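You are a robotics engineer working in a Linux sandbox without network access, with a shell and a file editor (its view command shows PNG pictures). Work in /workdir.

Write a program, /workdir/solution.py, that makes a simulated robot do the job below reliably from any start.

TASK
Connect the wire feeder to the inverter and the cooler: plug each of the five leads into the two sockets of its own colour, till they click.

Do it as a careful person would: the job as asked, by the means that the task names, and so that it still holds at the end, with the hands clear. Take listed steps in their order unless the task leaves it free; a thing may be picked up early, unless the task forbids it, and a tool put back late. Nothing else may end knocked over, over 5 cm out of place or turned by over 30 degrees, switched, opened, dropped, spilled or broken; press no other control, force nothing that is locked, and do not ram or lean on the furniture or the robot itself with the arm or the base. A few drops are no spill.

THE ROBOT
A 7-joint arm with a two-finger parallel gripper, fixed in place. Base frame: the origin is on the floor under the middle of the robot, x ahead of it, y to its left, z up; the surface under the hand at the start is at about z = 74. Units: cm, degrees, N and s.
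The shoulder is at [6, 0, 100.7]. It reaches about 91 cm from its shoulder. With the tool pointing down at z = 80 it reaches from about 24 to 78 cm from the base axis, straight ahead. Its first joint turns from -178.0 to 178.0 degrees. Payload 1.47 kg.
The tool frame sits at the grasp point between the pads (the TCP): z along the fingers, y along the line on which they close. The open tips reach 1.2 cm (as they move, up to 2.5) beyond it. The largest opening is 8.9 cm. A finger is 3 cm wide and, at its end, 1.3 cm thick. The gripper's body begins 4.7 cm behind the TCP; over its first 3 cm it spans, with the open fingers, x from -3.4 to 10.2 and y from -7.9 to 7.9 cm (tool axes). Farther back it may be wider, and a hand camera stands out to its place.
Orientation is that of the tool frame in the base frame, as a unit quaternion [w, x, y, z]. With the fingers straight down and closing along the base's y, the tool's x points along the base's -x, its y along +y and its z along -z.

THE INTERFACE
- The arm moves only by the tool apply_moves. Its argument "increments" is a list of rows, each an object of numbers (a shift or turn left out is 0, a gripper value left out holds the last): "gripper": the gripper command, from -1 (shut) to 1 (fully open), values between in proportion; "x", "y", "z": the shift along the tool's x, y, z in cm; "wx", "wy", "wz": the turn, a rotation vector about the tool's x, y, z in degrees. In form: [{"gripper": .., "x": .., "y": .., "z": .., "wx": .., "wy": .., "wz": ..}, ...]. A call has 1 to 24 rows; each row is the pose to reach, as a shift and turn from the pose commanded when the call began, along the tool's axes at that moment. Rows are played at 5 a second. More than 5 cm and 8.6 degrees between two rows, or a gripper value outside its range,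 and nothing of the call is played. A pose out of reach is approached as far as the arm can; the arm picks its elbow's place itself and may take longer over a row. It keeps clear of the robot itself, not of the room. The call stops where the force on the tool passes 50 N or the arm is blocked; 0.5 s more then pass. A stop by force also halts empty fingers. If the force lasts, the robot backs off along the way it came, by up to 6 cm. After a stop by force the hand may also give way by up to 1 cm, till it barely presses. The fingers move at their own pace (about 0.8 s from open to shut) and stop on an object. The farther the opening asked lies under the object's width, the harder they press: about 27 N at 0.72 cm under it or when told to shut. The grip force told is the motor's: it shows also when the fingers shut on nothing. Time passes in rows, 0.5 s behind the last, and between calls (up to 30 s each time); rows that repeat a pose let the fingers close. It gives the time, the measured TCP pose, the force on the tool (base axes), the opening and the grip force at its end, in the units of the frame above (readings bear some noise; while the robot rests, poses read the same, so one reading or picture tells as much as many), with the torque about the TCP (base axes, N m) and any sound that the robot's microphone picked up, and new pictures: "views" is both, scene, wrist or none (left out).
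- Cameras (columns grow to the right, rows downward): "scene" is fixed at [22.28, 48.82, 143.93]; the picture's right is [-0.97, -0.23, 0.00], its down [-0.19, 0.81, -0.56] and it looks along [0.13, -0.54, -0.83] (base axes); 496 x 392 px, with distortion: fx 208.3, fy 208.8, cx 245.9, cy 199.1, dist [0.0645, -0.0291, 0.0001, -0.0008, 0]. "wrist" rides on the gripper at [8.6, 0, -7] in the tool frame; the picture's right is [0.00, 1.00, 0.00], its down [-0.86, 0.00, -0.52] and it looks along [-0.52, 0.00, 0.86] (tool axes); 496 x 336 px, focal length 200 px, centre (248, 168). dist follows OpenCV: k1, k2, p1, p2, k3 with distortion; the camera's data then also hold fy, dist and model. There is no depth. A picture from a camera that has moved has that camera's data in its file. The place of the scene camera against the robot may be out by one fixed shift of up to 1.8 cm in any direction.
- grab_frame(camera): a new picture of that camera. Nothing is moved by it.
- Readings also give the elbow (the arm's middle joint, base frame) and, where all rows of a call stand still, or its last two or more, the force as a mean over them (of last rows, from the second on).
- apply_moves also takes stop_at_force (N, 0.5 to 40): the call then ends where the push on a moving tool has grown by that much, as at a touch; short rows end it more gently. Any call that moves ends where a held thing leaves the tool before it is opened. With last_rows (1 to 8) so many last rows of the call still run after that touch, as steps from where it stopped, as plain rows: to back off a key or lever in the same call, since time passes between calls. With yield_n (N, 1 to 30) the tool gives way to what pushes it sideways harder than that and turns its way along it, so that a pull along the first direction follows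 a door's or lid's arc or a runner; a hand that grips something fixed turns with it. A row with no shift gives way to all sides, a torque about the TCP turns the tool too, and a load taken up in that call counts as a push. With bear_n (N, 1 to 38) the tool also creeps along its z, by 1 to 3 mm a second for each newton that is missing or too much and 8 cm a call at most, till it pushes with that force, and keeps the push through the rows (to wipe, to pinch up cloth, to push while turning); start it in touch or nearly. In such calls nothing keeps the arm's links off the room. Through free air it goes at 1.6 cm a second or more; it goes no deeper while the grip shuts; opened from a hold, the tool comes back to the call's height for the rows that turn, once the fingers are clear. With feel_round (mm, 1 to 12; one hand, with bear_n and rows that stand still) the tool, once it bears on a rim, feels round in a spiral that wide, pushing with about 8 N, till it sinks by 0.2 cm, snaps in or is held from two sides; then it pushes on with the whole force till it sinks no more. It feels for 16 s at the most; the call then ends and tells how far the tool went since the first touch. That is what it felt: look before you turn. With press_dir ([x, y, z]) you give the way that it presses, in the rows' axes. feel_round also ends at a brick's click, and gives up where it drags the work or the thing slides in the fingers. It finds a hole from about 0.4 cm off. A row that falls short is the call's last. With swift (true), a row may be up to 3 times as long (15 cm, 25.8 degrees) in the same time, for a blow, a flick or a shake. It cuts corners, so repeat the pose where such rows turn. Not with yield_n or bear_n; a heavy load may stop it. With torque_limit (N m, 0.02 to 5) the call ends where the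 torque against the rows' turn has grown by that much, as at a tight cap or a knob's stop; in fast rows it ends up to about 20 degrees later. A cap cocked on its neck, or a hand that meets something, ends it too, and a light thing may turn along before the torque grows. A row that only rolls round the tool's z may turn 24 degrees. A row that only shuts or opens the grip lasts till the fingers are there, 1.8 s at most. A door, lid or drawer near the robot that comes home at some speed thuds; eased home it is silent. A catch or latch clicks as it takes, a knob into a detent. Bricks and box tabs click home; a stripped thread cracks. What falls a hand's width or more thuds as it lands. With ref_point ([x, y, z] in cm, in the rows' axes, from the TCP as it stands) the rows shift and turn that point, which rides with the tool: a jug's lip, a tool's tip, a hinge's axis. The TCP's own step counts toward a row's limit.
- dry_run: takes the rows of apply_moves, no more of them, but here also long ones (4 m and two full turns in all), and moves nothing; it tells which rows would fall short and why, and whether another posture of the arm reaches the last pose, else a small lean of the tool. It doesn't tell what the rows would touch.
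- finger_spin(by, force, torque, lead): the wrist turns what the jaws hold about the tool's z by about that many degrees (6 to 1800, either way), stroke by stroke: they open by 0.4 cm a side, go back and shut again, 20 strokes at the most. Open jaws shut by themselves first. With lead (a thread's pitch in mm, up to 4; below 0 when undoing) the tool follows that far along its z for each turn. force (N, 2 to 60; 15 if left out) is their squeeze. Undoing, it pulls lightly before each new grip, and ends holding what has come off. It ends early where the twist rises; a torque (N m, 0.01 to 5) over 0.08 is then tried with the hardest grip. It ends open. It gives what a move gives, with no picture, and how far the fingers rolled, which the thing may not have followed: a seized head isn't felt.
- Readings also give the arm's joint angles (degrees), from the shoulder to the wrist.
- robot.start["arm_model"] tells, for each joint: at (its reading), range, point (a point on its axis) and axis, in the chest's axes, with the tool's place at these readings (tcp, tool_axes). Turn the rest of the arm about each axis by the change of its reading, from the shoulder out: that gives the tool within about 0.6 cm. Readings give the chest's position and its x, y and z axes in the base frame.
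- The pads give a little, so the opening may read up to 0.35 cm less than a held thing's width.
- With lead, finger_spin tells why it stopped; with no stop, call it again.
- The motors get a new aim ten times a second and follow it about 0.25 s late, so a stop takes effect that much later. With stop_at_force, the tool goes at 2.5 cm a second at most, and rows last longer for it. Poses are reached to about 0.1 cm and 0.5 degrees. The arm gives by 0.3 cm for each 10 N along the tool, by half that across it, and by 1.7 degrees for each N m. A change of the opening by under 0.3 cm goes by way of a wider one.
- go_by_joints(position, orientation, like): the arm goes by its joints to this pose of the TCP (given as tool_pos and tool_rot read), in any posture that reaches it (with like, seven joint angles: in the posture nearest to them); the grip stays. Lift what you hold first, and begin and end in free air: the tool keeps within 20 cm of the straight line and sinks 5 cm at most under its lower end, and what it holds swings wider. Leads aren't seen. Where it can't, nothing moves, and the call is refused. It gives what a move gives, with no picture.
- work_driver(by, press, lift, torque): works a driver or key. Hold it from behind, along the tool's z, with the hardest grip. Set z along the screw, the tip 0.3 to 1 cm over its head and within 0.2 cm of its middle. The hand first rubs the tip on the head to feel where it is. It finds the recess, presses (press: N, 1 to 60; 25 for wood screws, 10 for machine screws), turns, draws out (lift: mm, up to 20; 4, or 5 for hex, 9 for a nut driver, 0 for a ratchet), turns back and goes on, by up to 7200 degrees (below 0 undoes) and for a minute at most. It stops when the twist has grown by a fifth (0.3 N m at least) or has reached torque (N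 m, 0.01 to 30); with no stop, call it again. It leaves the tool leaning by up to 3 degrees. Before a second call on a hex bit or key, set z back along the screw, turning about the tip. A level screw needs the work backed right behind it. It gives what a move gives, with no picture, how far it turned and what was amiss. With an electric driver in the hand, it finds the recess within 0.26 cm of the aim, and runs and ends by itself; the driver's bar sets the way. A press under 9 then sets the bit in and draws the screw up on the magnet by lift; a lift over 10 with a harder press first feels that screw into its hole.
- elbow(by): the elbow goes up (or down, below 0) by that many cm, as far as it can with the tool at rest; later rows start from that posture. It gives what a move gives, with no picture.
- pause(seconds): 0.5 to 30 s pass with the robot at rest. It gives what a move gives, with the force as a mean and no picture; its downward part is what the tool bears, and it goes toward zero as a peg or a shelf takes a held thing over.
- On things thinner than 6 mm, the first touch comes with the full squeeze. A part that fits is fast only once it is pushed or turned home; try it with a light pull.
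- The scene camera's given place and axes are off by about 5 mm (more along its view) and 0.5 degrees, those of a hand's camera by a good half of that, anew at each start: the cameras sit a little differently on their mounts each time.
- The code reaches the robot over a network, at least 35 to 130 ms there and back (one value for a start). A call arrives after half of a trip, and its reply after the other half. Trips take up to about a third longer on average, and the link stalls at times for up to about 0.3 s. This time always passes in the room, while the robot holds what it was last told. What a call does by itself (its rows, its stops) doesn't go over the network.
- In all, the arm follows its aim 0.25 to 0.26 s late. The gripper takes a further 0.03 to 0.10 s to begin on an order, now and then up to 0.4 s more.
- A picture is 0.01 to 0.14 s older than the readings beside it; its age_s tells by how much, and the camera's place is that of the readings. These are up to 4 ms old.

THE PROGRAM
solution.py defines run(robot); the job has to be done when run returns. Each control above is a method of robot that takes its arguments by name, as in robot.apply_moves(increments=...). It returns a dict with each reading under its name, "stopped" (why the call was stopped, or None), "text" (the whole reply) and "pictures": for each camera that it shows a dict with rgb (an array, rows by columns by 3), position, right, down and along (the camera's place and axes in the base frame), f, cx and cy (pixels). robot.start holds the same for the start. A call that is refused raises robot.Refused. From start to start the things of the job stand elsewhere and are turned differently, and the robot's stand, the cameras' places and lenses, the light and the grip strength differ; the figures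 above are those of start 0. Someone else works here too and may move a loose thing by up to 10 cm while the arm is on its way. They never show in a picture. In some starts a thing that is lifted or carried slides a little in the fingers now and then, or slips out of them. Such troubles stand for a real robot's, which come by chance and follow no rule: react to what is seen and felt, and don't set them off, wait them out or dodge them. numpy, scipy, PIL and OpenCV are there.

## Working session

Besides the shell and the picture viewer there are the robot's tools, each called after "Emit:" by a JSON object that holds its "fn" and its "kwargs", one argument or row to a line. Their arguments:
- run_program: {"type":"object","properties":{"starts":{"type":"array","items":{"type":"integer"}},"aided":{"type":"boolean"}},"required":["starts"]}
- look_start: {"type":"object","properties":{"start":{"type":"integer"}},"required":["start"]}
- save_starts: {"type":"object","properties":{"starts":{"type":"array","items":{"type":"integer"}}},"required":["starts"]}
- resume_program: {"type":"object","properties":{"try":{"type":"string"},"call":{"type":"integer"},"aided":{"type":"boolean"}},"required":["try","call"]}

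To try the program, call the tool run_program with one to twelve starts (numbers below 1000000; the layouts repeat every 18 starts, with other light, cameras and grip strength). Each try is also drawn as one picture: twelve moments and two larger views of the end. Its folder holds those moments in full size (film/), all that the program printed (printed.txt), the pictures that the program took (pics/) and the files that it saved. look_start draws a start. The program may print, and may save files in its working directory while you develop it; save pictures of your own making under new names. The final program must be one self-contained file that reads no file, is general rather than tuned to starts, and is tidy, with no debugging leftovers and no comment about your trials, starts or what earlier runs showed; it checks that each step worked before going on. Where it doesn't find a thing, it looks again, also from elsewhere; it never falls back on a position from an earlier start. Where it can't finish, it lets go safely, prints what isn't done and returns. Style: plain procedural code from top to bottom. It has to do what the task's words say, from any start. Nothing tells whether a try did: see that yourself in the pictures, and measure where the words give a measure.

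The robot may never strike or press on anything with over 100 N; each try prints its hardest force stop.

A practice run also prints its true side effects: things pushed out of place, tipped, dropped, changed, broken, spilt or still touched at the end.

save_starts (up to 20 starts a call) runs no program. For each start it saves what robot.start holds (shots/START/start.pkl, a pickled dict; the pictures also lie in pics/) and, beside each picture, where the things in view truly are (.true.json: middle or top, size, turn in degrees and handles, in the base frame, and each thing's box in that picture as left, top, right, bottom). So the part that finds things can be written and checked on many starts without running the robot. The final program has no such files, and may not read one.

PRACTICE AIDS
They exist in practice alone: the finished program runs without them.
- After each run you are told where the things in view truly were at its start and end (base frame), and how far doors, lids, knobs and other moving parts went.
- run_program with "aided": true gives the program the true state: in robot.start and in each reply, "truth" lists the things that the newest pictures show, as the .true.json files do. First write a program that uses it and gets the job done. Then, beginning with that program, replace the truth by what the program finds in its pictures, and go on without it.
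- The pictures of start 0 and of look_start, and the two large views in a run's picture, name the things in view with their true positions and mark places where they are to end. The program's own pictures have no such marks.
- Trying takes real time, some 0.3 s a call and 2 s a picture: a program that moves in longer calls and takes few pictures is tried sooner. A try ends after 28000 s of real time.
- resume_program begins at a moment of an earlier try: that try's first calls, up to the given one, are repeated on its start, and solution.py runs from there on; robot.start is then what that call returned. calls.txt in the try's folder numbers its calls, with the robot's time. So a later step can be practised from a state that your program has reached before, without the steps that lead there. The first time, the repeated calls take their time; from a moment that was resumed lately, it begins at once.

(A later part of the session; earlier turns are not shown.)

View /workdir/tmp/a.png

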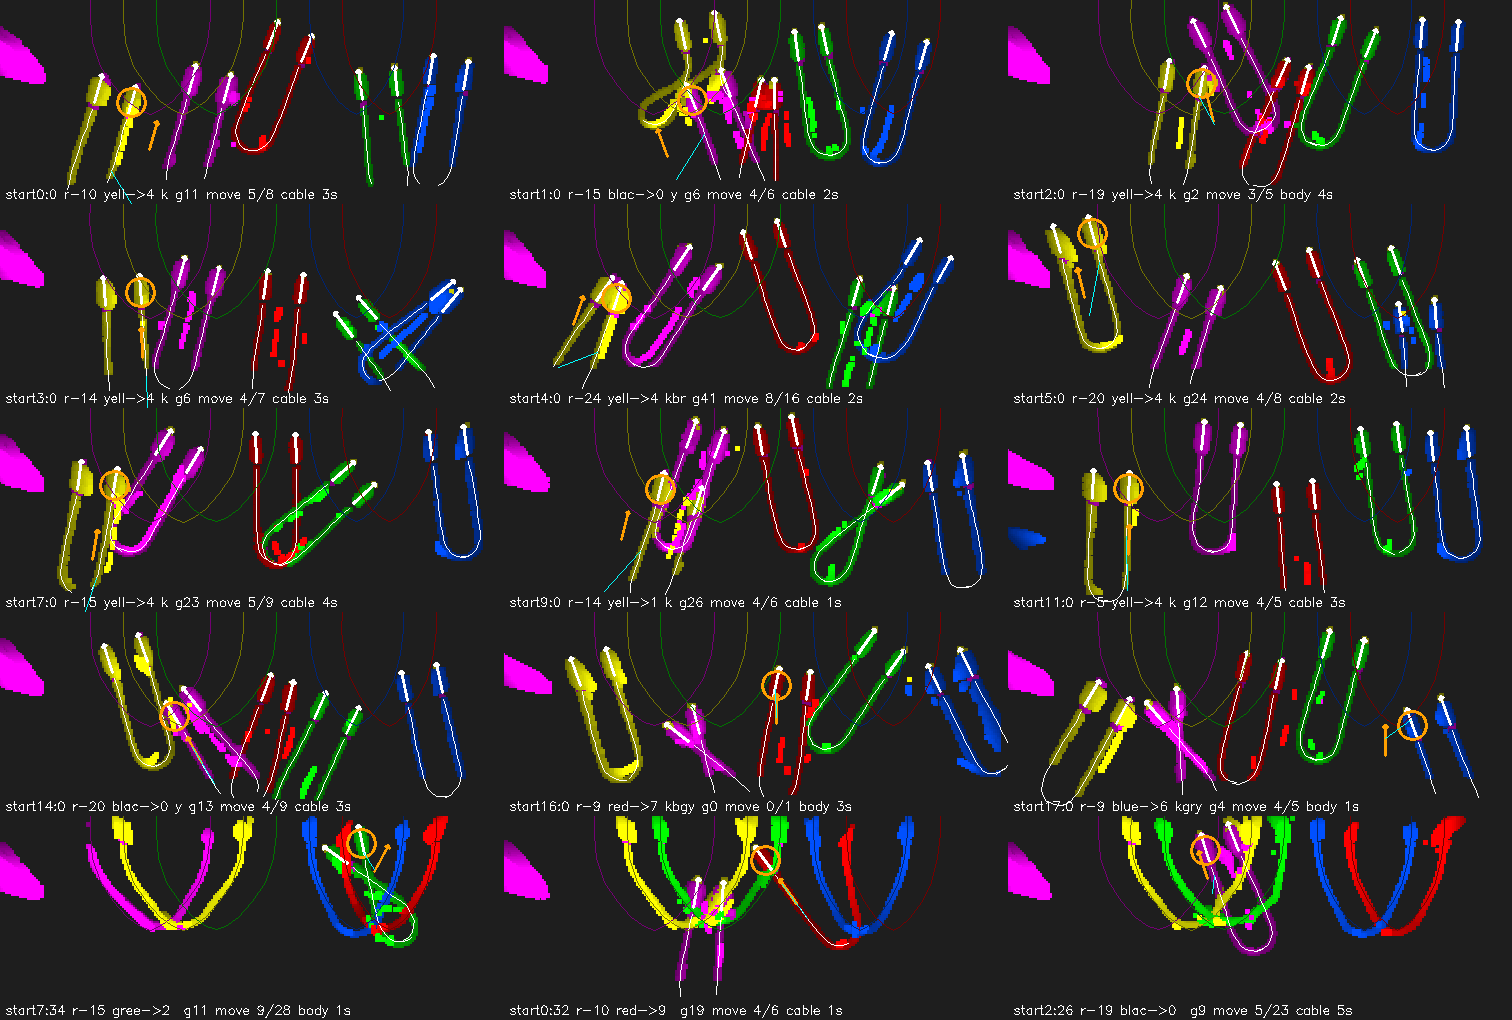

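```bash
cd /workdir && wc -l src/*.py && cat build.sh && cat src/a_head.py src/b_arm.py
```

```text
   97 src/a_head.py
  161 src/b_arm.py
   61 src/c_pic.py
  127 src/d_sockets.py
   69 src/dev.py
  292 src/e_leads.py
  371 src/f_plan.py
  208 src/g_work.py
   48 src/h_main.py
 1434 total
#!/bin/sh
cd /workdir
if [ "$1" = final ]; then cat src/[a-z]_*.py > solution.py; else cat src/[a-z]_*.py src/dev.py > solution.py; fi
python -m pyflakes solution.py 2>/dev/null | head; python -m py_compile solution.py
"""Connect the wire feeder to the inverter and the cooler with the five coloured leads.

Units are cm, degrees and N. Points are in the base frame unless said otherwise.
"""
from collections import Counter
from itertools import combinations, permutations, product
from types import SimpleNamespace

import cv2
import numpy as np
from scipy.optimize import least_squares
from scipy.spatial.transform import Rotation

UP = np.array([0.0, 0.0, 1.0])

# The sockets from left to right, with their rough places along the machines' fronts.
SOCKETS = [("black", -31.0), ("yellow", -25.5), ("green", -20.0),
           ("black", -11.0), ("yellow", -5.5), ("green", 0.0), ("blue", 5.5), ("red", 11.0),
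           ("blue", 21.2), ("red", 26.7)]
MACHINES = [(0, 1, 2), (3, 4, 5, 6, 7), (8, 9)]
SOCKET_HEIGHT = 5.0
DISC_RADIUS = 1.97
ROUGH_TABLE_Z = 74.0

# The leads, in the order in which they get least in each other's way.
COLOURS = ["black", "yellow", "green", "blue", "red"]
HUE = {"yellow": 44, "green": 138, "blue": 221, "red": 2}
EDGE_SATURATION = {"yellow": 0.44, "green": 0.27, "blue": 0.35, "red": 0.37}
PLUG_RADIUS = {"black": 1.1, "yellow": 0.9, "green": 0.84, "blue": 0.84, "red": 0.84}
CABLE_RADIUS = {"black": 0.42, "yellow": 0.27, "green": 0.35, "blue": 0.35, "red": 0.35}
HALF_BODY = 1.88
PIN_LENGTH = 1.2
FERRULE_LENGTH = 1.15

# The hand.
FULL_OPENING = 8.9
TILT = 21.0


class Trouble(Exception):
    """A step didn't work; the text says why."""


# ---------------------------------------------------------------- geometry

def unit(v):
    return v / np.linalg.norm(v, axis=-1, keepdims=True)


def heading(yaw, pitch=0.0):
    a, b = np.radians(yaw), np.radians(pitch)
    return np.stack([np.cos(a) * np.cos(b), np.sin(a) * np.cos(b), np.sin(b) + 0 * a], axis=-1)


def yaw_of(v):
    return np.degrees(np.arctan2(v[..., 1], v[..., 0]))


def pitch_of(v):
    return np.degrees(np.arcsin(unit(v)[..., 2]))


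def wrap(angle):
    return (angle + 180.0) % 360.0 - 180.0


def turn(rotation_vector):
    return cv2.Rodrigues(np.radians(np.asarray(rotation_vector, float)))[0]


def turn_between(axes_from, axes_to):
    """The rotation vector from one frame to another, in the first one's axes."""
    return np.degrees(Rotation.from_matrix(axes_from.T @ axes_to).as_rotvec())


def tool_axes(yaw, tilt):
    """Fingers down and leaning by tilt towards yaw, with the camera behind them."""
    x, z = -heading(yaw, tilt), heading(yaw, tilt - 90.0)
    return np.column_stack([x, np.cross(z, x), z])


def bench_point(job, side, out, height):
    """The point so far right of the feeder's middle, out from the fronts and over the table."""
    side, out, height = (np.asarray(v, float)[..., None] for v in (side, out, height))
    return job.origin + side * job.right - out * job.inward + height * UP


def bench_coords(job, points):
    d = points - job.origin
    return d @ job.right, -d @ job.inward, d[..., 2]


def set_bench(job, origin, yaw):
    job.origin, job.yaw = np.asarray(origin, float), float(yaw)
    job.inward, job.right = heading(yaw), heading(yaw - 90.0)


# ---------------------------------------------------------------- the arm
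# With the camera on the robot's side of the hand, the last joint is near one end of its range
# or the other. "Wind" (+1 or -1) is the end in use; changing it takes almost a full turn.

def forward(job, joints):
    """The tool's place and axes, and each joint's axis and place, at these joint angles."""
    model = job.arm
    axes, shift = np.eye(3), np.zeros(3)
    spins, pivots = [], []
    for axis, point, rest, angle in zip(model["axis"], model["point"], model["at"], joints):
        spins.append(axes @ axis)
        pivots.append(axes @ point + shift)
        step = turn(np.multiply(axis, angle - rest))
        shift = shift + axes @ (point - step @ point)
        axes = axes @ step
    return (axes @ model["tcp"] + shift + job.chest, axes @ np.transpose(model["tool_axes"]),
            np.array(spins), np.array(pivots) + job.chest)


def azimuth(job, place):
    return yaw_of(place - job.shoulder)


def posture(job, place, axes, wind):
    """Joint angles for a pose, elbow high and far from the limits, and the strain in them."""
    low, high = np.array(job.arm["range"]).T
    toward = azimuth(job, place)
    twist = wrap(yaw_of(axes[:, 1]) - 90.0 - toward)
    swing = wind * np.clip(25.0 - wind * twist, 0.0, 50.0)
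    joints = np.array([toward + swing, 25.0, -swing, 120.0, wind * 20.0 + swing, 35.0,
                       wind * min(180.0 - wind * twist, 150.0)])
    for k in range(60):
        at, at_axes, spins, pivots = forward(job, joints)
        error = np.r_[(place - at) / 30.0, cv2.Rodrigues(axes @ at_axes.T)[0].ravel()]
        jacobian = np.vstack([np.cross(spins, at - pivots).T / 30.0, spins.T])
        inverse = jacobian.T @ np.linalg.inv(jacobian @ jacobian.T + 1e-3 * np.eye(6))
        wish = 0.5 * (np.clip((low + 30 - joints) / 30, 0, None) ** 2
                      - np.clip((joints - high + 30) / 30, 0, None) ** 2)
        wish[:3] += np.cross(spins[:3], pivots[3] - pivots[:3])[:, 2] / 300.0
        step = inverse @ error + (k < 50) * (wish - inverse @ jacobian @ wish)
        step *= 0.2 / max(np.abs(step).max(), 0.2)
        joints = np.clip(joints + np.degrees(step), low + 4, high - 4)
    if np.abs(error).max() > 0.004:
        return joints, np.inf
    return joints, max(0.0, 25.0 - min((joints - low).min(), (high - joints).min()))


def take_reading(job, reply):
    w, x, y, z = reply["tool_rot"]
    job.reply = reply
    job.place = np.array(reply["tool_pos"], float)
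    job.axes = Rotation.from_quat([x, y, z, w]).as_matrix()
    job.force = np.array(reply.get("mean force", reply["wrist_force"]), float)
    job.wind = 1 if reply["joint angles"][6] > 0 else -1
    job.heard.update(str(reply.get("heard") or "").replace(",", " ").split())


def grip_command(opening):
    return float(np.clip(2.0 * opening / FULL_OPENING - 1.0, -1.0, 1.0))


def rows_along(job, poses, step=4.5, degrees=8.0):
    """Rows that lead in straight lines from the present pose through these poses."""
    rows, place, axes = [], job.place, job.axes
    for next_place, next_axes in poses:
        swing = turn_between(axes, next_axes)
        count = int(max(np.linalg.norm(next_place - place) / step,
                        np.linalg.norm(swing) / degrees)) + 1
        for part in np.arange(1, count + 1) / count:
            shift = job.axes.T @ (place + part * (next_place - place) - job.place)
            spin = turn_between(job.axes, axes @ turn(part * swing))
            rows.append(dict(zip(("x", "y", "z", "wx", "wy", "wz"), map(float, np.r_[shift, spin]))))
        place, axes = next_place, next_axes
    return rows


def play(job, rows, **options):
    """Play rows; True if they ran to their end."""
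    take_reading(job, job.robot.apply_moves(increments=rows, **options))
    return not job.reply["stopped"] and "out of reach" not in job.reply["text"]


def move(job, place, axes, step=4.5, opening=None, **options):
    """Move the tool in a straight line; True if it got there."""
    while True:
        rows = rows_along(job, [(place, axes)], step)
        if opening is not None:
            rows[0]["gripper"] = grip_command(opening)
        if len(rows) <= 24:
            return play(job, rows, **options)
        if not play(job, rows[:24], **options):
            return False


def feel_along(job, place, axes, force):
    """Move gently, going on after a mere brush; True if the tool got there."""
    for _ in range(5):
        before = job.place
        if move(job, place, axes, step=2.0, stop_at_force=force):
            return True
        stuck = np.linalg.norm(job.place - before) < 0.25
        if job.reply["stopped"] and (stuck or lost_hold(job) or np.linalg.norm(job.force) > 1.3 * force):
            break
        if stuck:
            take_reading(job, job.robot.elbow(by=-4.0))
    return False


def lost_hold(job):
    return "left the tool" in str(job.reply["stopped"])


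def within_reach(job, poses):
    rows = rows_along(job, poses, step=100.0, degrees=45.0)
    return "fall short" not in job.robot.dry_run(increments=rows)["text"]


def set_fingers(job, opening):
    play(job, [{"gripper": grip_command(opening)}])


def go_by_joints(job, place, axes, wind):
    """Go to a pose in an easy posture; False if the robot finds no way there."""
    x, y, z, w = Rotation.from_matrix(axes).as_quat()
    joints, _ = posture(job, place, axes, wind)
    try:
        take_reading(job, job.robot.go_by_joints(
            position=place.tolist(), orientation=[float(v) for v in (w, x, y, z)], like=joints.tolist()))
    except job.robot.Refused:
        return False
    return True


def home_pose(job, toward, wind, radius=32.0, height=36.0):
    """A pose near the robot and higher than the machines."""
    place = job.shoulder + radius * heading(toward)
    place[2] = job.origin[2] + height
    return place, tool_axes(toward + 20.0 * wind, 5.0)


def rewind(job, toward, wind):
    """Sort out the arm's posture, high over the bench, for work in this direction."""
    here = azimuth(job, job.place)
    for here, there, radius, height in ((here, toward, 32, 36), (here, here, 40, 44),
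                                        (job.yaw, job.yaw, 46, 44), (job.yaw - 20, job.yaw, 36, 40)):
        if not move(job, *home_pose(job, here, job.wind, radius, height)) and job.place[2] < job.origin[2] + 20.0:
            move(job, job.place + UP * (job.origin[2] + 24.0 - job.place[2]), job.axes)
        if go_by_joints(job, *home_pose(job, there, wind, radius, height), wind):
            if there != toward:
                move(job, *home_pose(job, toward, wind))
            return
    raise Trouble("the arm can't change its posture")


def travel(job, place, axes, wind, **options):
    """Take the empty hand through free air to a pose, changing posture first if need be."""
    if wind != job.wind or not within_reach(job, [(place, axes)]):
        rewind(job, azimuth(job, place), wind)
    return move(job, place, axes, **options)
```

```bash
cd /workdir && cat src/f_plan.py
```

```text
# ---------------------------------------------------------------- looking over the bench
# The views are given as side, out, height and tilt of the tool.

SURVEY = [(-24, 12, 21, -6), (-9, 21, 21, 8), (9, 11, 22, -8), (25, 20, 21, 5)]
SECOND_LOOK = [(-28, 20, 17, -5), (-16, 11, 17, -8), (0, 22, 17, 0), (15, 19, 17, -10), (29, 12, 17, -8)]
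SOCKET_CHECK = [(side, 9, 18, 15) for side in (-27, -16, -3, 11, 24)]


def take_views(job, poses):
    """Labelled pictures from these poses, beginning at the end nearer to the hand."""
    views = []
    if 2 * bench_coords(job, job.place)[0] > poses[0][0] + poses[-1][0]:
        poses = poses[::-1]
    for side, out, height, tilt in poses:
        place = bench_point(job, side, out, height)
        yaw = job.yaw + max(0.0, wrap(azimuth(job, place) - job.yaw))
        views.append(look_from(job, place, tool_axes(yaw, tilt), 1))
    if job.table_end is None:
        measure_table(job, views)
    for view in views:
        label_view(job, view)
    return views


def close_views(job, point):
    """Pictures of one spot from its left, the robot's side and its right."""
    side, out, _ = bench_coords(job, point)
    side, out = np.clip(side, -25.0, 28.0), np.clip(out, 10.0, 18.0)
    return take_views(job, [(side - 8, out + 1, 14, -4), (side, min(out + 6, 21), 13, 15), (side + 8, out + 1, 14, -4)])


def sockets_of(colour):
    return [k for k, (name, _) in enumerate(SOCKETS) if name == colour]


def free_sockets(job, colour):
    return [k for k in sockets_of(colour) if k not in job.plugged]


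def read_scene(job, views, colours):
    """What lies on the bench, and the loose plugs of these colours."""
    hull = carve(job, views, (-50.0, job.table_end + 1.0), (0.0, job.table_depth + 1.0))
    plugs = {colour: find_plugs(job, views, hull, colour, len(free_sockets(job, colour)))
             for colour in colours if free_sockets(job, colour)}
    return SimpleNamespace(views=views, matter=hull.points[hull.sure], labels=hull.labels[hull.sure], plugs=plugs)


# ---------------------------------------------------------------- planning grasps
# A cost of 1 is about as bad as a finger's edge brushing a cable, 10 as landing squarely on one.

def distance_to_path(points, path):
    """Each point's distance from a line through the path's points."""
    starts, steps = path[:-1], np.diff(path, axis=0)
    offsets = points[:, None] - starts
    share = np.clip((offsets * steps).sum(axis=-1) / np.maximum((steps ** 2).sum(axis=-1), 1e-9), 0, 1)
    return np.linalg.norm(offsets - share[..., None] * steps, axis=-1).min(axis=1)


def obstacles(scene, plug, within):
    """The matter near a plug that is neither the plug nor its own end of the cable."""
    near = np.linalg.norm(scene.matter - plug.centre, axis=1) < within
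    points, own = scene.matter[near], scene.labels[near] == label_of(plug.colour)
    along = (points - plug.centre) @ plug.direction
    beside = np.linalg.norm(np.cross(points - plug.centre, plug.direction), axis=1)
    body = (np.abs(along) < HALF_BODY + 0.6) & (beside < PLUG_RADIUS[plug.colour] + np.where(own, 0.6, 0.25))
    ends = (np.abs(along) < HALF_BODY + 1.6) & (beside < 0.8)
    cable = distance_to_path(points, np.vstack([plug.centre, plug.cable])) < np.where(own, 0.95, 0.55)
    return points[~(body | ends | cable)]


def hand_depths(points, place, axes, opening):
    """How deep points lie in the way of the fingers, and of the rest of the hand, as it comes down."""
    x, y, z = ((points - place) @ axes).T
    from_tip, beside = finger_reach(opening) - z, np.abs(y) - opening / 2.0
    fingers = np.minimum.reduce([1.7 - np.abs(x), 1.5 - beside, from_tip + 0.1])
    knuckles = np.minimum(1.9 - np.abs(x), np.interp(from_tip, (0, 2.5, 4.5, 7), (-3.5, 0, 2.8, 4)) - np.abs(beside))
    camera = np.minimum.reduce([x - 5.0, 10.6 - x, 3.0 - np.abs(y), -5.8 - z])
    return fingers, np.maximum(knuckles, camera)


def clash(points, place, axes, opening):
    """The cost of what is in the hand's way."""
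    fingers, rest = hand_depths(points, place, axes, opening)
    return np.clip(fingers / 0.6, 0, 1).sum() / 3.0 + np.clip(rest / 0.6, 0, 1).sum() / 25.0


def hand_is_clear(job, place, axes, opening):
    """Whether the hand keeps off the machines, the seated plugs and the things left of the leads."""
    wide = opening / 2.0 + 1.4
    corners = np.vstack([box_corners((-1.5, 1.5), (-wide, wide), (2.5,)), box_corners((-2, 2), (-7, 7), (-4.7,)),
                         box_corners((-3.4,), (-4.5, 4.5), (-4.7,)), box_corners((-5.5,), (-2, 2), (-8,)),
                         box_corners((10.2,), (-3, 3), (-6.3, -10)), box_corners((-6, 6), (-5, 5), (-25,))])
    side, out, height = bench_coords(job, place + corners @ axes.T)
    if out.min() < 0.3 or (side + 0.3 * height).min() < -42.5 or height[4:].min() < 1.5:
        return False
    seated = job.sockets[sorted(job.plugged), None] - np.array([[0.5], [1.7], [2.9]]) * job.inward
    return np.max(hand_depths(seated.reshape(-1, 3), place, axes, opening), initial=-9.0) < -1.2


def backed_off(job, place, axes):
    """The place back along the tool at which the fingertips are over all the leads."""
    height = place[..., 2:] - job.origin[2]
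    return place - axes[:, 2] * np.maximum(11.0 - height, 5.0) / -axes[2, 2]


def cramp(job, place, axes):
    """The cost of having to fold the arm tightly on the way down to a pose."""
    wrist = backed_off(job, place, axes) - 27.0 * axes[:, 2] - job.shoulder
    return np.maximum(22.5 - np.hypot(wrist[..., 0], wrist[..., 1]), 0.0) ** 2 / 2.0


def grip_pose(job, point, yaw, tilt):
    """The pose at which the pads take a point, as deep in the fingers as the table lets them."""
    axes = tool_axes(yaw, tilt)
    lowest = job.origin[2] + 0.12 + 1.5 * abs(axes[2, 0]) - 2.47 * axes[2, 2]
    depth = np.clip((lowest - point[2]) / -axes[2, 2], 1.6, 2.3)
    place = point - depth * axes[:, 2]
    place[2] = max(place[2], lowest)
    return place, axes


def wrist_choices(job, point, yaw):
    """For each wind that can serve, by how much the hand must be askew to this heading."""
    twist = wrap(yaw - azimuth(job, point))
    askew = {wind: wind * max(0.0, -14.0 - wind * twist) for wind in (1, -1)}
    return [(wind, angle) for wind, angle in askew.items() if abs(angle) < 28.0 and abs(twist) < 130.0]


def rate_grasp(job, points, point, yaw, tilt, **grasp):
    """A grasp at this point with its cost, which is endless where the hand has no room."""
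    grasp = SimpleNamespace(**grasp)
    grasp.place, grasp.axes = grip_pose(job, point, yaw, tilt)
    grasp.cost += clash(points, grasp.place, grasp.axes, grasp.opening) + cramp(job, grasp.place, grasp.axes)
    grasp.cost += 8.0 * sum(np.linalg.norm(grasp.place - failed) < 1.0 for failed in job.failed_grasps)
    if not hand_is_clear(job, grasp.place, grasp.axes, grasp.opening):
        grasp.cost = np.inf
    return grasp


def cheapest(choices):
    """The cheapest of these choices, as a list of one or none."""
    return sorted((choice for choice in choices if choice.cost < np.inf), key=lambda choice: choice.cost)[:1]


def plug_grasps(job, scene, plug, backs, leans, facings=(1,)):
    """The best way for each wind to grip a plug, so far behind its middle and leaning so much to it."""
    points, grasps, width = obstacles(scene, plug, 16.0), [], 2 * PLUG_RADIUS[plug.colour]
    for facing in facings:
        yaw, pitch = yaw_of(facing * plug.direction), pitch_of(facing * plug.direction)
        for wind, askew in wrist_choices(job, plug.centre, yaw):
            grasps += cheapest(
                rate_grasp(job, points, plug.centre - back * plug.direction + aside * heading(yaw + 90.0),
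                           yaw + askew, lean + pitch, plug=plug, wind=wind, width=width, on_body=True,
                           opening=width + gap + abs(askew) / 15.0,
                           cost=(0.8 * (back - 0.6) ** 2 + 2 * abs(aside) + 2 * (1.1 - gap)
                                 + abs(lean - leans[0]) / 15 + abs(askew) / 8))
                for back, lean, (gap, aside) in product(backs, leans, ((1.1, 0), (1.1, -0.25), (1.1, 0.25), (0.7, 0))))
    return grasps


def cable_grasps(job, scene, plug):
    """The best way to grip the cable at each point behind a plug."""
    points, grasps, width = obstacles(scene, plug, 32.0), [], 2 * CABLE_RADIUS[plug.colour]
    for k in range(1, len(plug.cable) - 2):
        backward = yaw_of(plug.cable[k + 1] - plug.cable[k - 1])
        grasps += cheapest(
            rate_grasp(job, points, plug.cable[k], yaw + askew, tilt, plug=plug, wind=wind, width=width,
                       on_body=False, opening=width + 1.3 + abs(askew) / 15.0, backward=backward,
                       cost=3.0 + 0.1 * k + abs(askew) / 4 + tilt / 12 + abs(wrap(yaw - job.yaw)) / 90)
            for yaw, tilt in product((backward, backward + 180.0), (0.0, 12.0))
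            for wind, askew in wrist_choices(job, plug.cable[k], yaw))
    return grasps


def holding(grasp, place, axes):
    """Where the plug is in the tool's frame once the fingers have shut at this pose."""
    centre, direction = (grasp.plug.centre - place) @ axes, grasp.plug.direction @ axes
    if grasp.on_body:
        centre[1] = direction[1] = 0.0
    direction = unit(direction)
    return SimpleNamespace(centre=centre, direction=direction, tip=centre + (HALF_BODY + PIN_LENGTH) * direction,
                           lean=np.degrees(np.arctan2(direction[2], -direction[0])))


def socket_pose(job, held, socket, depth, roll, pitch=0.0):
    """The tool's pose with the held plug's pin so deep in a socket (below 0: before it)."""
    axes = turn(roll * job.inward) @ tool_axes(job.yaw, held.lean + pitch)
    return job.sockets[socket] + depth * job.inward - axes @ held.tip, axes


def socket_roll(job, socket, wind):
    """The roll about the plug that keeps the last joint in range at a socket, and its cost."""
    twist = wind * wrap(job.yaw - azimuth(job, job.sockets[socket]))
    roll = np.clip(0.8 * (6.0 - twist), 0.0, 22.0)
    return wind * roll, roll / 10 + max(0.0, -16.0 - twist) / 3 if twist > -29.0 else np.inf


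def plugging_grasp(job, scene, plug, socket):
    """The cheapest grasp with which a plug can go into a socket, as a list of one or none."""
    grasps = plug_grasps(job, scene, plug, (0.25, 0.6, 1.0, 1.5, 2.0), (TILT, TILT + 8))
    for grasp in grasps:
        grasp.roll, cost = socket_roll(job, socket, grasp.wind)
        grasp.cost += cost
    return cheapest(grasps)


# ---------------------------------------------------------------- keeping clear of the loops
# A lead with both plugs in hangs over the table as a loop. A plug left under it is hard to get
# at, and one lifted up through it to a socket outside would tie the two leads together.

def loop_path(job, colour):
    """Roughly where a lead's loop hangs, seen from above."""
    left, right = (SOCKETS[k][1] for k in sockets_of(colour))
    angles = np.linspace(0.0, np.pi, 13)
    across = (1.0 - np.sign(np.cos(angles)) * np.abs(np.cos(angles)) ** 1.4) / 2.0
    return bench_point(job, left + (right - left) * np.r_[0, across, 1], np.r_[0, 3 + 16 * np.sin(angles), 0], 0.0)


def inside_loop(job, colour, points):
    left, right = (SOCKETS[k][1] for k in sockets_of(colour))
    side, out, _ = bench_coords(job, points)
    return np.abs(2 * side - left - right) < (right - left) * (1 - np.clip((out - 3) / 16, 0, 1) ** 2) ** 0.7


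def closed_loops(job):
    return [colour for colour in COLOURS if not free_sockets(job, colour)]


def entangling(job, loops, socket, centres):
    """The cost of plugs for this socket lying inside these loops."""
    cost = np.zeros(len(centres))
    for colour in loops:
        left, right = sockets_of(colour)
        cost = np.maximum(cost, inside_loop(job, colour, centres) * (1.5 if left < socket < right else 14.0))
    return cost


def hindrance(job, loops, socket, centres, directions):
    """The cost of plugs for this socket lying inside or under these loops."""
    cost = entangling(job, loops, socket, centres)
    for colour in loops:
        gap = distance_to_path((centres - 1.8 * directions)[:, :2], loop_path(job, colour)[:, :2])
        cost = np.maximum(cost, 12.0 * np.clip((4.8 - gap) / 2.0, 0, 1))
    return cost


def in_bounds(job, task, centres):
    """Whether a plug may be laid at these places: in view, and not pulling at its partner's socket."""
    side, out, _ = bench_coords(job, centres)
    fine = (side > -37.0) & (side < job.table_end - 3.0) & (out > 6.5) & (out < 25.0)
    for socket in job.plugged.intersection(sockets_of(task.plug.colour)):
        fine &= np.linalg.norm(centres - job.sockets[socket], axis=1) < 31.0
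    return fine


def awkwardness(job, points, task, centre, yaw):
    """The cost of taking a plug to its socket from this place and heading."""
    near = points[np.abs(points - centre).max(axis=1) < 8.0]
    place, axes = grip_pose(job, centre - heading(yaw), yaw, TILT)
    wrist = min((abs(askew) / 5 + socket_roll(job, task.socket, wind)[1]
                 for wind, askew in wrist_choices(job, centre, yaw)), default=np.inf)
    return (min(wrist, 8.0) + cramp(job, place, axes) + clash(near, place, axes, 5.0) / 2
            + clash(near, *grip_pose(job, centre + heading(yaw), yaw, 0.0), 0.0) / 2)


def best_move(job, scene, task, grasp):
    """Where best to take a plug with this grasp, as a list of one move or none.

    Held by its body the plug is lifted and may be turned. Held by its cable it is only drawn
    along the table, since turning would kink the cable.
    """
    plug, points = grasp.plug, obstacles(scene, grasp.plug, 45.0)
    held = holding(grasp, grasp.place, grasp.axes)
    if grasp.on_body:
        steps = np.arange(-18.0, 19.0, 1.5)
        turns = np.clip(wrap(job.yaw - yaw_of(plug.direction)) + np.array([-30, -15, 0, 15, 30]), -80, 80)
        ways = [(a * job.right + b * job.inward, angle) for a, b, angle in product(steps, steps, turns)]
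    else:
        ways = [(length * heading(grasp.backward + aside), 0.0)
                for length, aside in product((3, 5, 7, 9, 11, 13), (-50, -25, 0, 25, 50))]
    shifts, turns = (np.array(column) for column in zip(*ways))
    centres, yaws = plug.centre + shifts, yaw_of(plug.direction) + turns
    centres[:, 2] = job.origin[2] + PLUG_RADIUS[plug.colour]
    costs = (hindrance(job, closed_loops(job) + task.loops, task.socket, centres, heading(yaws))
             + np.abs(np.linalg.norm(shifts, axis=1) - 3.0) / 5 + np.abs(turns) / 60
             + np.abs(wrap(yaws - job.yaw)) / 30 + 30.0 * ~in_bounds(job, task, centres))
    for colour in closed_loops(job) if grasp.on_body else []:
        costs += 14.0 * (inside_loop(job, colour, centres) != inside_loop(job, colour, plug.centre))
    best = SimpleNamespace(cost=np.inf)
    for k in np.argsort(costs)[:600]:
        if grasp.cost + costs[k] >= best.cost:
            break
        axes = turn(turns[k] * UP) @ grasp.axes
        place = centres[k] - axes @ held.centre if grasp.on_body else grasp.place + shifts[k]
        twist = grasp.wind * wrap(yaw_of(axes[:, 1]) - 90.0 - azimuth(job, place))
        if twist > -20.0 and hand_is_clear(job, place, axes, grasp.opening):
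            passed = (1.0,) if grasp.on_body else (0.25, 0.5, 0.75, 1.0)
            cost = (grasp.cost + costs[k] + awkwardness(job, points, task, centres[k], yaws[k])
                    + cramp(job, place, axes)
                    + max(clash(points, grasp.place + part * (place - grasp.place) + (0.0 if grasp.on_body else 1.2) * UP,
                                axes, grasp.opening) for part in passed) / 2)
            if cost < best.cost:
                best = SimpleNamespace(cost=cost, grasp=grasp, place=place, axes=axes)
    return cheapest([best])


def possible_moves(job, scene, task):
    """Ways to move a plug to a better spot, the best first."""
    grasps = plug_grasps(job, scene, task.plug, (-1.0, -0.4, 0.2, 0.8, 1.5), (0.0, -14.0, TILT), (1, -1))
    grasps += cable_grasps(job, scene, task.plug)
    return sorted((move for grasp in grasps if grasp.cost < 25.0 for move in best_move(job, scene, task, grasp)),
                  key=lambda move: move.cost)


# ---------------------------------------------------------------- choosing what to do next

def pair_up(job, scene, colour):
    """A lead's loose plugs as tasks, each with its socket and the cost of taking it across its partner."""
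    plugs, sockets = scene.plugs[colour], free_sockets(job, colour)
    if len(plugs) < 2:
        return [SimpleNamespace(plug=plug, socket=min(sockets, key=lambda k: np.linalg.norm(job.sockets[k] - plug.centre)),
                                cost=6.0 * (len(sockets) - 1), loops=[]) for plug in plugs]
    length = min(12, *(len(plug.cable) for plug in plugs))
    rightward = np.cross(plugs[0].direction + plugs[1].direction, UP)
    left, right = sorted(plugs, key=lambda plug: plug.cable[length - 1] @ rightward)
    crossing = (SOCKETS[sockets[0]][1] - bench_coords(job, right.centre)[0],
                bench_coords(job, left.centre)[0] - SOCKETS[sockets[1]][1])
    return [SimpleNamespace(plug=plug, socket=socket, cost=np.clip(6.0 + gap, 0.0, 12.0), loops=[])
            for plug, socket, gap in zip((left, right), sockets, crossing)]


def choose_task(job, scene):
    """The next plug to deal with, or None. If its task names loops, it is to be moved out of their way.

    The leads are done in the order that leaves the fewest plugs to be moved.
    """
    tasks = [task for colour in scene.plugs for task in pair_up(job, scene, colour)]
    colours = [colour for colour in COLOURS if scene.plugs.get(colour)]
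    if not tasks:
        return None
    spots = bench_point(job, *np.mgrid[-36:36:1.5, 7:25:1.5].reshape(2, -1), 1.0)
    cramped = cramp(job, spots - job.inward + 2.0 * UP, tool_axes(job.yaw, TILT))
    for task in tasks:
        plug = task.plug
        task.cost += min([15.0] + [grasp.cost for grasp in plugging_grasp(job, scene, plug, task.socket)])
        effort = (3.5 + job.moves[plug.colour] + np.linalg.norm(spots - plug.centre, axis=1) / 4
                  + cramped + 30.0 * ~in_bounds(job, task, spots))
        here, there = ({colour: hindrance(job, [colour], task.socket, centres, directions) for colour in COLOURS}
                       for centres, directions in ((plug.centre[None], plug.direction), (spots, job.inward)))
        task.staying, task.leaving = {(): 0.0}, {(): np.inf}
        for count in range(1, len(colours)):
            for loops in combinations(sorted(colours), count):
                task.staying[loops] = max(here[colour][0] for colour in loops)
                task.leaving[loops] = (effort + np.max([there[c] for c in closed_loops(job) + list(loops)], axis=0)).min()

    def earlier(order, task):
        return tuple(sorted(order[:order.index(task.plug.colour)]))

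    def order_cost(order):
        return (min(task.cost for task in tasks if task.plug.colour == order[0]) / 2.0 + 2.0 * job.setbacks[order[0]]
                - 5.0 * (len(free_sockets(job, order[0])) == 1) + 0.3 * COLOURS.index(order[0])
                + sum(min(task.staying[earlier(order, task)], task.leaving[earlier(order, task)]) for task in tasks))

    order = min(permutations(colours), key=order_cost)
    in_the_way = [task for task in tasks if task.plug.colour != order[0] and task.staying[order[:1]] > 3.0
                  and task.leaving[earlier(order, task)] < task.staying[earlier(order, task)]]
    for task in in_the_way:
        task.loops = list(earlier(order, task))
    return min(in_the_way or [task for task in tasks if task.plug.colour == order[0]], key=lambda task: task.cost)
```

```bash
cd /workdir && cat src/g_work.py src/h_main.py src/dev.py
```

```text
# ---------------------------------------------------------------- handling the plugs

CARRY_HEIGHT = 8.0


def over_bench(job, place, out, height):
    """A place, moved away from the fronts and up to be at least so far out and so high."""
    side, now_out, now_height = bench_coords(job, place)
    return bench_point(job, side, max(out, now_out), max(height, now_height))


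def relax(job):
    """Give way until the tool hardly presses."""
    for _ in range(4):
        play(job, [{}] * 2)
        if np.linalg.norm(job.force) < 4.0:
            return
        play(job, rows_along(job, [(job.place + 0.03 * job.force, job.axes)]))


def withdraw(job, place):
    """Raise the empty hand; if a loop has caught on it, give that slack and try again."""
    for _ in range(4):
        if feel_along(job, place, job.axes, 5.0) or not job.reply["stopped"]:
            return
        slack = 3.0 * unit(job.force * (1, 1, 0) + 1e-6)
        feel_along(job, over_bench(job, job.place + slack - 5.0 * UP, 7.0, 6.0), job.axes, 5.0)
        place = np.r_[job.place[:2], place[2]]


def let_go(job, opening):
    """Open the fingers so far, lift them off the lead, open them wide and take the hand away."""
    relax(job)
    set_fingers(job, opening)
    withdraw(job, backed_off(job, job.place, job.axes))
    set_fingers(job, FULL_OPENING)
    withdraw(job, over_bench(job, job.place, 12.0, 17.0))


def approach(job, grasp, later_poses):
    """Bring the hand over a grasp, in a posture that reaches it and these poses; False if none does."""
    hover = backed_off(job, grasp.place, grasp.axes)
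    above = over_bench(job, hover, 12.0, 13.0)
    poses = [(hover, grasp.axes), (grasp.place, grasp.axes)] + later_poses
    for second_try in (False, True):
        rewind(job, azimuth(job, above), grasp.wind)
        if second_try:
            go_by_joints(job, over_bench(job, hover, 20.0, 26.0), grasp.axes, grasp.wind)
        move(job, above, grasp.axes)
        if within_reach(job, poses):
            break
    else:
        return False
    move(job, hover, grasp.axes)
    play(job, [{}], views="wrist")
    view, plug = make_view(job, job.reply), grasp.plug
    label_view(job, view)
    if plug_scores([view], plug.colour, plug.centre[None], plug.direction[None])[0] < -0.15:
        move(job, above, grasp.axes)
        raise Trouble("it is no longer where it was")
    return True


def take(job, grasp):
    """Go down and grip; gives how the plug is held and whether firmly enough to plug it in."""
    set_fingers(job, grasp.opening)
    feel_along(job, grasp.place, grasp.axes, 6.0)
    short = (grasp.place - job.place) @ grasp.axes[:, 2]
    if short < 0.9:
        if short > 0.3:
            move(job, job.place - 0.15 * job.axes[:, 2], job.axes)
        set_fingers(job, 0.0)
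        play(job, [{}] * 2)
    width = job.reply["grip_width"]
    if short >= 0.9 or not 0.4 * grasp.width < width < grasp.width + 0.5:
        let_go(job, grasp.opening)
        job.failed_grasps.append(grasp.place)
        raise Trouble(f"no grip: the fingers stopped {short:.1f} cm short and {width:.1f} cm apart")
    return holding(grasp, job.place, job.axes), grasp.on_body and short < 0.45 and abs(width - grasp.width) < 0.3


def carry(job, grasp, poses, force=6.5):
    """Take the held lead through these poses; False if it snags."""
    width = job.reply["grip_width"]
    for place, axes in poses:
        arrived = feel_along(job, place, axes, force)
        if job.reply["grip_width"] < width - 0.4 or lost_hold(job):
            let_go(job, grasp.opening)
            raise Trouble("it slipped out of the fingers")
        if not arrived:
            return False
    return True


def lifted(job, place, axes, held, height=CARRY_HEIGHT):
    """This pose of the tool, raised to carry the held plug at this height."""
    return over_bench(job, place, 7.0, height - (axes @ held.centre)[2]), axes


def way_to_spot(job, scene, move_, place, axes):
    """The poses from this one up, over what lies in between, and down to the end of a move."""
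    grasp = move_.grasp
    if not grasp.on_body:
        return [(place + 1.2 * UP, axes), (move_.place + 1.2 * UP, axes), (move_.place, axes)]
    points = obstacles(scene, grasp.plug, 45.0)
    passed = points[distance_to_path(points[:, :2], np.array([place, move_.place])[:, :2]) < 4.5]
    height = np.clip(passed[:, 2].max(initial=0.0) - job.origin[2] + 2.0, 3.0, CARRY_HEIGHT)
    held = holding(grasp, grasp.place, grasp.axes)
    return [lifted(job, place, axes, held, height), lifted(job, move_.place, move_.axes, held, height),
            (move_.place, move_.axes)]


def lay_down(job, scene, move_):
    """Take the held plug to the end of a move and let it go; if it snags, lay it down there."""
    poses = way_to_spot(job, scene, move_, job.place, job.axes)
    place, axes = poses.pop()
    if not carry(job, move_.grasp, poses, force=5.0):
        place, axes = np.r_[job.place[:2], place[2]], job.axes
    carry(job, move_.grasp, [(place, axes)], force=4.0)
    let_go(job, move_.grasp.width + 2.2)


def push_home(job, grasp, held, socket):
    """Push the pin into the socket, feeling round for the hole; True once it has clicked."""
    for pitch, spiral in ((-1.0, 6.0), (-7.0, 9.0), (6.0, 9.0)):
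        if not carry(job, grasp, [socket_pose(job, held, socket, -0.6, grasp.roll, pitch)], force=8.0):
            if not job.reply["stopped"]:
                break
            relax(job)
        job.heard.discard("snap")
        play(job, [{}] * 5, bear_n=22.0, feel_round=spiral, press_dir=(job.inward @ job.axes).tolist())
        if "snap" in job.heard:
            return True
        relax(job)
        move(job, job.place - 1.8 * job.inward, job.axes, step=1.0)
    return False


def plug_in(job, scene, task, grasp):
    """Take a plug to its socket and click it in; False if the arm doesn't reach all the way."""
    socket, held = task.socket, holding(grasp, grasp.place, grasp.axes)
    before_socket = lifted(job, *socket_pose(job, held, socket, -3.5, grasp.roll), held)
    way = [lifted(job, grasp.place, grasp.axes, held), before_socket]
    if np.linalg.norm(grasp.plug.centre - job.sockets[socket]) < 3.5:
        way = []
    if not approach(job, grasp, way + [socket_pose(job, held, socket, 2.0, grasp.roll)]):
        return False
    held, firm = take(job, grasp)
    if not firm:
        job.failed_grasps.append(grasp.place)
        why = "the grip is poor"
    elif not carry(job, grasp, way + [socket_pose(job, held, socket, -1.5, grasp.roll)]):
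        why = "the lead is held back on the way"
    elif not push_home(job, grasp, held, socket):
        why = "it doesn't click"
    else:
        job.plugged.add(socket)
        let_go(job, grasp.width + 1.2)
        return True
    back = SimpleNamespace(grasp=grasp, place=grasp.place, axes=grasp.axes)
    lay_down(job, scene, (best_move(job, scene, task, grasp) + [back])[0])
    raise Trouble(why)


def move_plug(job, scene, task):
    """Move a plug to where it is out of the way and easy to take up."""
    job.moves[task.plug.colour] += 1
    for move_ in possible_moves(job, scene, task)[:3]:
        grasp = move_.grasp
        if approach(job, grasp, way_to_spot(job, scene, move_, grasp.place, grasp.axes)):
            take(job, grasp)
            return lay_down(job, scene, move_)
    raise Trouble("the hand can't get at it")


def work_on(job, views, task):
    """Look closely at a plug, then plug it in or, if it lies badly, move it."""
    colour = task.plug.colour
    scene = read_scene(job, views + close_views(job, task.plug.centre), [colour])
    again = [plug for plug in scene.plugs[colour] if np.linalg.norm(plug.centre - task.plug.centre) < 2.0]
    if not again:
        raise Trouble("it isn't there at a closer look")
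    task.plug = again[0]
    if not task.loops:
        tangle = entangling(job, closed_loops(job), task.socket, task.plug.centre[None])[0]
        for grasp in plugging_grasp(job, scene, task.plug, task.socket):
            if grasp.cost + tangle < 7.0 + 3.0 * job.put_off[colour] and plug_in(job, scene, task, grasp):
                job.setbacks[colour] = job.put_off[colour] = 0
                return
        job.put_off[colour] += 1
    move_plug(job, scene, task)


def check_sockets(job):
    """Look at every socket. Strike off those whose plugs are out, and push home any that is half in."""
    job.heard.discard("pop")
    views = take_views(job, SOCKET_CHECK)
    for socket, (colour, _) in enumerate(SOCKETS):
        plug = plug_at_socket(job, views, socket)
        if socket in job.plugged and (plug is None or bench_coords(job, plug.centre)[1] > HALF_BODY + 0.7):
            print(f"A {colour} plug has come out of its socket.")
            job.plugged.remove(socket)
        if plug and socket not in job.plugged:
            scene, task = read_scene(job, views, []), SimpleNamespace(plug=plug, socket=socket, loops=[])
            for grasp in plugging_grasp(job, scene, plug, socket):
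                plug_in(job, scene, task, grasp)


# ---------------------------------------------------------------- the job

MOST_ROUNDS = 24


def survey(job, count):
    """What lies on the bench; if plugs are missing, looked at again from elsewhere."""
    scene = read_scene(job, take_views(job, SURVEY), COLOURS)
    if sum(map(len, scene.plugs.values())) + len(job.plugged) < len(SOCKETS):
        poses = np.add(SECOND_LOOK, (2.0 * (count % 3 - 1), 0, count % 2, 0))
        scene = read_scene(job, scene.views + take_views(job, poses), COLOURS)
    return scene


def connect_leads(job):
    """Look, deal with one plug, and look again, until all are seen to be in."""
    task = True
    for count in range(MOST_ROUNDS):
        try:
            if "pop" in job.heard or task is None or len(job.plugged) == len(SOCKETS):
                check_sockets(job)
                if len(job.plugged) == len(SOCKETS) and "pop" not in job.heard:
                    return
            scene = survey(job, count)
            task = choose_task(job, scene)
            if task is None:
                raise Trouble("no loose plug is in sight")
            job.setbacks[task.plug.colour] += 1
            work_on(job, scene.views, task)
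            job.setbacks[task.plug.colour] = max(job.setbacks[task.plug.colour] - 1, 0)
        except Trouble as trouble:
            print(f"Going on after a setback: {trouble}.")


def run(robot):
    job = SimpleNamespace(robot=robot, arm=robot.start["arm_model"], chest=np.array(robot.start["chest position"]),
                          mount=np.zeros(6), heard=set(), plugged=set(), table_end=None, failed_grasps=[],
                          setbacks=Counter(), put_off=Counter(), moves=Counter())
    job.shoulder = job.chest + job.arm["point"][0]
    set_bench(job, ROUGH_TABLE_Z * UP, 0.0)
    take_reading(job, robot.start)
    try:
        find_sockets(job)
        connect_leads(job)
    except Trouble as trouble:
        print(f"Stopping: {trouble}.")
    missing = [SOCKETS[k][0] for k in range(len(SOCKETS)) if k not in job.plugged]
    print("Not plugged in: " + ", ".join(missing) + "." if missing else "All ten plugs clicked in.")


# ---- development wrapper
import pickle, time, traceback, zlib
np.set_printoptions(precision=1, suppress=True, linewidth=200)
DUMP, LOGF, VIEWS, JOB = [], open('log.txt', 'w'), [], []
def log(*a):
    print('%6.1f' % (JOB[0].reply['clock'] if JOB else 0), *a, file=LOGF, flush=True)
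def bc(p): return np.array(bench_coords(JOB[0], np.asarray(p, float)))
def pl(p): return '%s %s y%.0f p%.0f s%.2f f%.2f n%d' % (p.colour, bc(p.centre), wrap(yaw_of(p.direction) - JOB[0].yaw), pitch_of(p.direction), p.score, p.fit, len(p.cable))
def gr(g): return 'None' if g is None else 'cost %.1f wind %d open %.1f body %d roll %s at %s' % (g.cost, g.wind, g.opening, g.on_body, getattr(g, 'roll', None), bc(g.place))
def around(name, after=None, before=None):
    old = globals()[name]
    def new(*a, **k):
        if before: before(*a, **k)
        try:
            r = old(*a, **k)
        except Trouble as t:
            if name in ('work_on',): log('!! TROUBLE', t)
            raise
        if after: after(r, *a, **k)
        return r
    globals()[name] = new
def _view(v, job, reply):
    if not JOB: JOB.append(job)
    v.truth = reply.get('truth'); v.n = len(VIEWS)
    VIEWS.append({**{k: x for k, x in vars(v).items() if k in ('focal','centre','given_place','given_axes','tool_place','tool_axes','opening','truth')}, 'png': cv2.imencode('.png', v.rgb)[1], 'clock': reply['clock']})
around('make_view', _view)
def _scene(s, job, views, colours):
    DUMP.append(dict(clock=job.reply['clock'], colours=list(colours), views=[v.n for v in views], call=CALLS[0],
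        job=pickle.loads(pickle.dumps({k: v for k, v in vars(job).items() if k not in ('robot', 'reply')}))))
    log('scene', len(DUMP) - 1, 'call', CALLS[0], 'pics', [v.n for v in views], 'plugged', sorted(job.plugged))
    T = {(t['name'], tuple(t['centre'])): t for v in views for t in (v.truth or []) if 'plug' in t['name']}
    for c, ps in s.plugs.items():
        if len(ps) < len(free_sockets(job, c)): log('    MISSING', c)
        for p in ps:
            ts = [t for t in T.values() if t['name'] == c + ' plug']; e = ''
            if ts:
                t = min(ts, key=lambda t: np.linalg.norm(t['centre'] - p.centre)); d = p.centre - t['centre']
                err = np.r_[d @ p.direction, d @ np.cross(UP, p.direction), d[2], (yaw_of(p.direction) - t['yaw']) % 180 - 90, abs(pitch_of(p.direction)) - abs(t['tilt'] - 90)]
                e = 'err %s' % err
                if np.abs(err[:3]).max() > .45 or np.abs(err[3:]).max() > 6: e += ' BAD'
            if len(colours) == 1 or 'BAD' in e: log('   ', pl(p), e)
around('read_scene', _scene)
around('work_on', before=lambda job, views, plug, socket: log('== work', pl(plug), '-> socket', socket))
around('plug_in', before=lambda job, scene, g, socket: log('  plug_in', gr(g)))
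around('best_shifting', lambda g, job, scene, plug: log('  shifting', gr(g)))
around('clear_spot', lambda r, *a: log('  spot', bc(r[0])))
around('take', lambda r, job, g: log('  took', job.reply['grip_width'], 'firm', r[1], 'lean %.0f' % r[0].lean, 'short %.2f' % ((g.place - job.place) @ g.axes[:, 2])))
around('rewind', before=lambda job, toward, wind: log('  rewind', wind))
around('push_home', lambda r, job, g, held, socket: log('  pushed', r, 'tip err', np.round(np.array([job.right, job.inward, UP]) @ (job.place + job.axes @ held.tip - job.sockets[socket]), 2).tolist()))
_print = print
def print(*a, **k): _print(*a, **k) if 'file' in k else log('PRINT', *a)
CALLS, TRACK = [0], []
def _reading(r, job, reply):
    CALLS[0] += 1
    TRACK.append((reply['clock'], reply['tool_pos'], reply['joint angles'], reply['wrist_force'], reply['grip_width']))
    if JOB and not (reply.get('heard') == 'snap' and 'sank' in str(reply.get('stopped'))) and (reply.get('stopped') or reply.get('heard') or 'out of reach' in reply.get('text', '')):
        log('     .', str(reply.get('stopped'))[:70], reply.get('heard') or '', 'REACH' * ('out of reach' in reply['text']), bc(job.place), 'F', reply['wrist_force'], 'w', reply['grip_width'], *([np.round(reply['joint angles']).astype(int).tolist()] if 'out of reach' in reply['text'] else []))
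around('take_reading', _reading)
_run = run
def run(robot):
    try:
        _run(robot)
    except Exception:
        log(traceback.format_exc()); raise
    finally:
        log('END plugged', sorted(JOB[0].plugged))
        pickle.dump(dict(track=TRACK, scenes=DUMP, views=VIEWS, job={k: v for k, v in vars(JOB[0]).items() if k not in ('robot', 'reply')}), open('dump.pkl', 'wb'))
```

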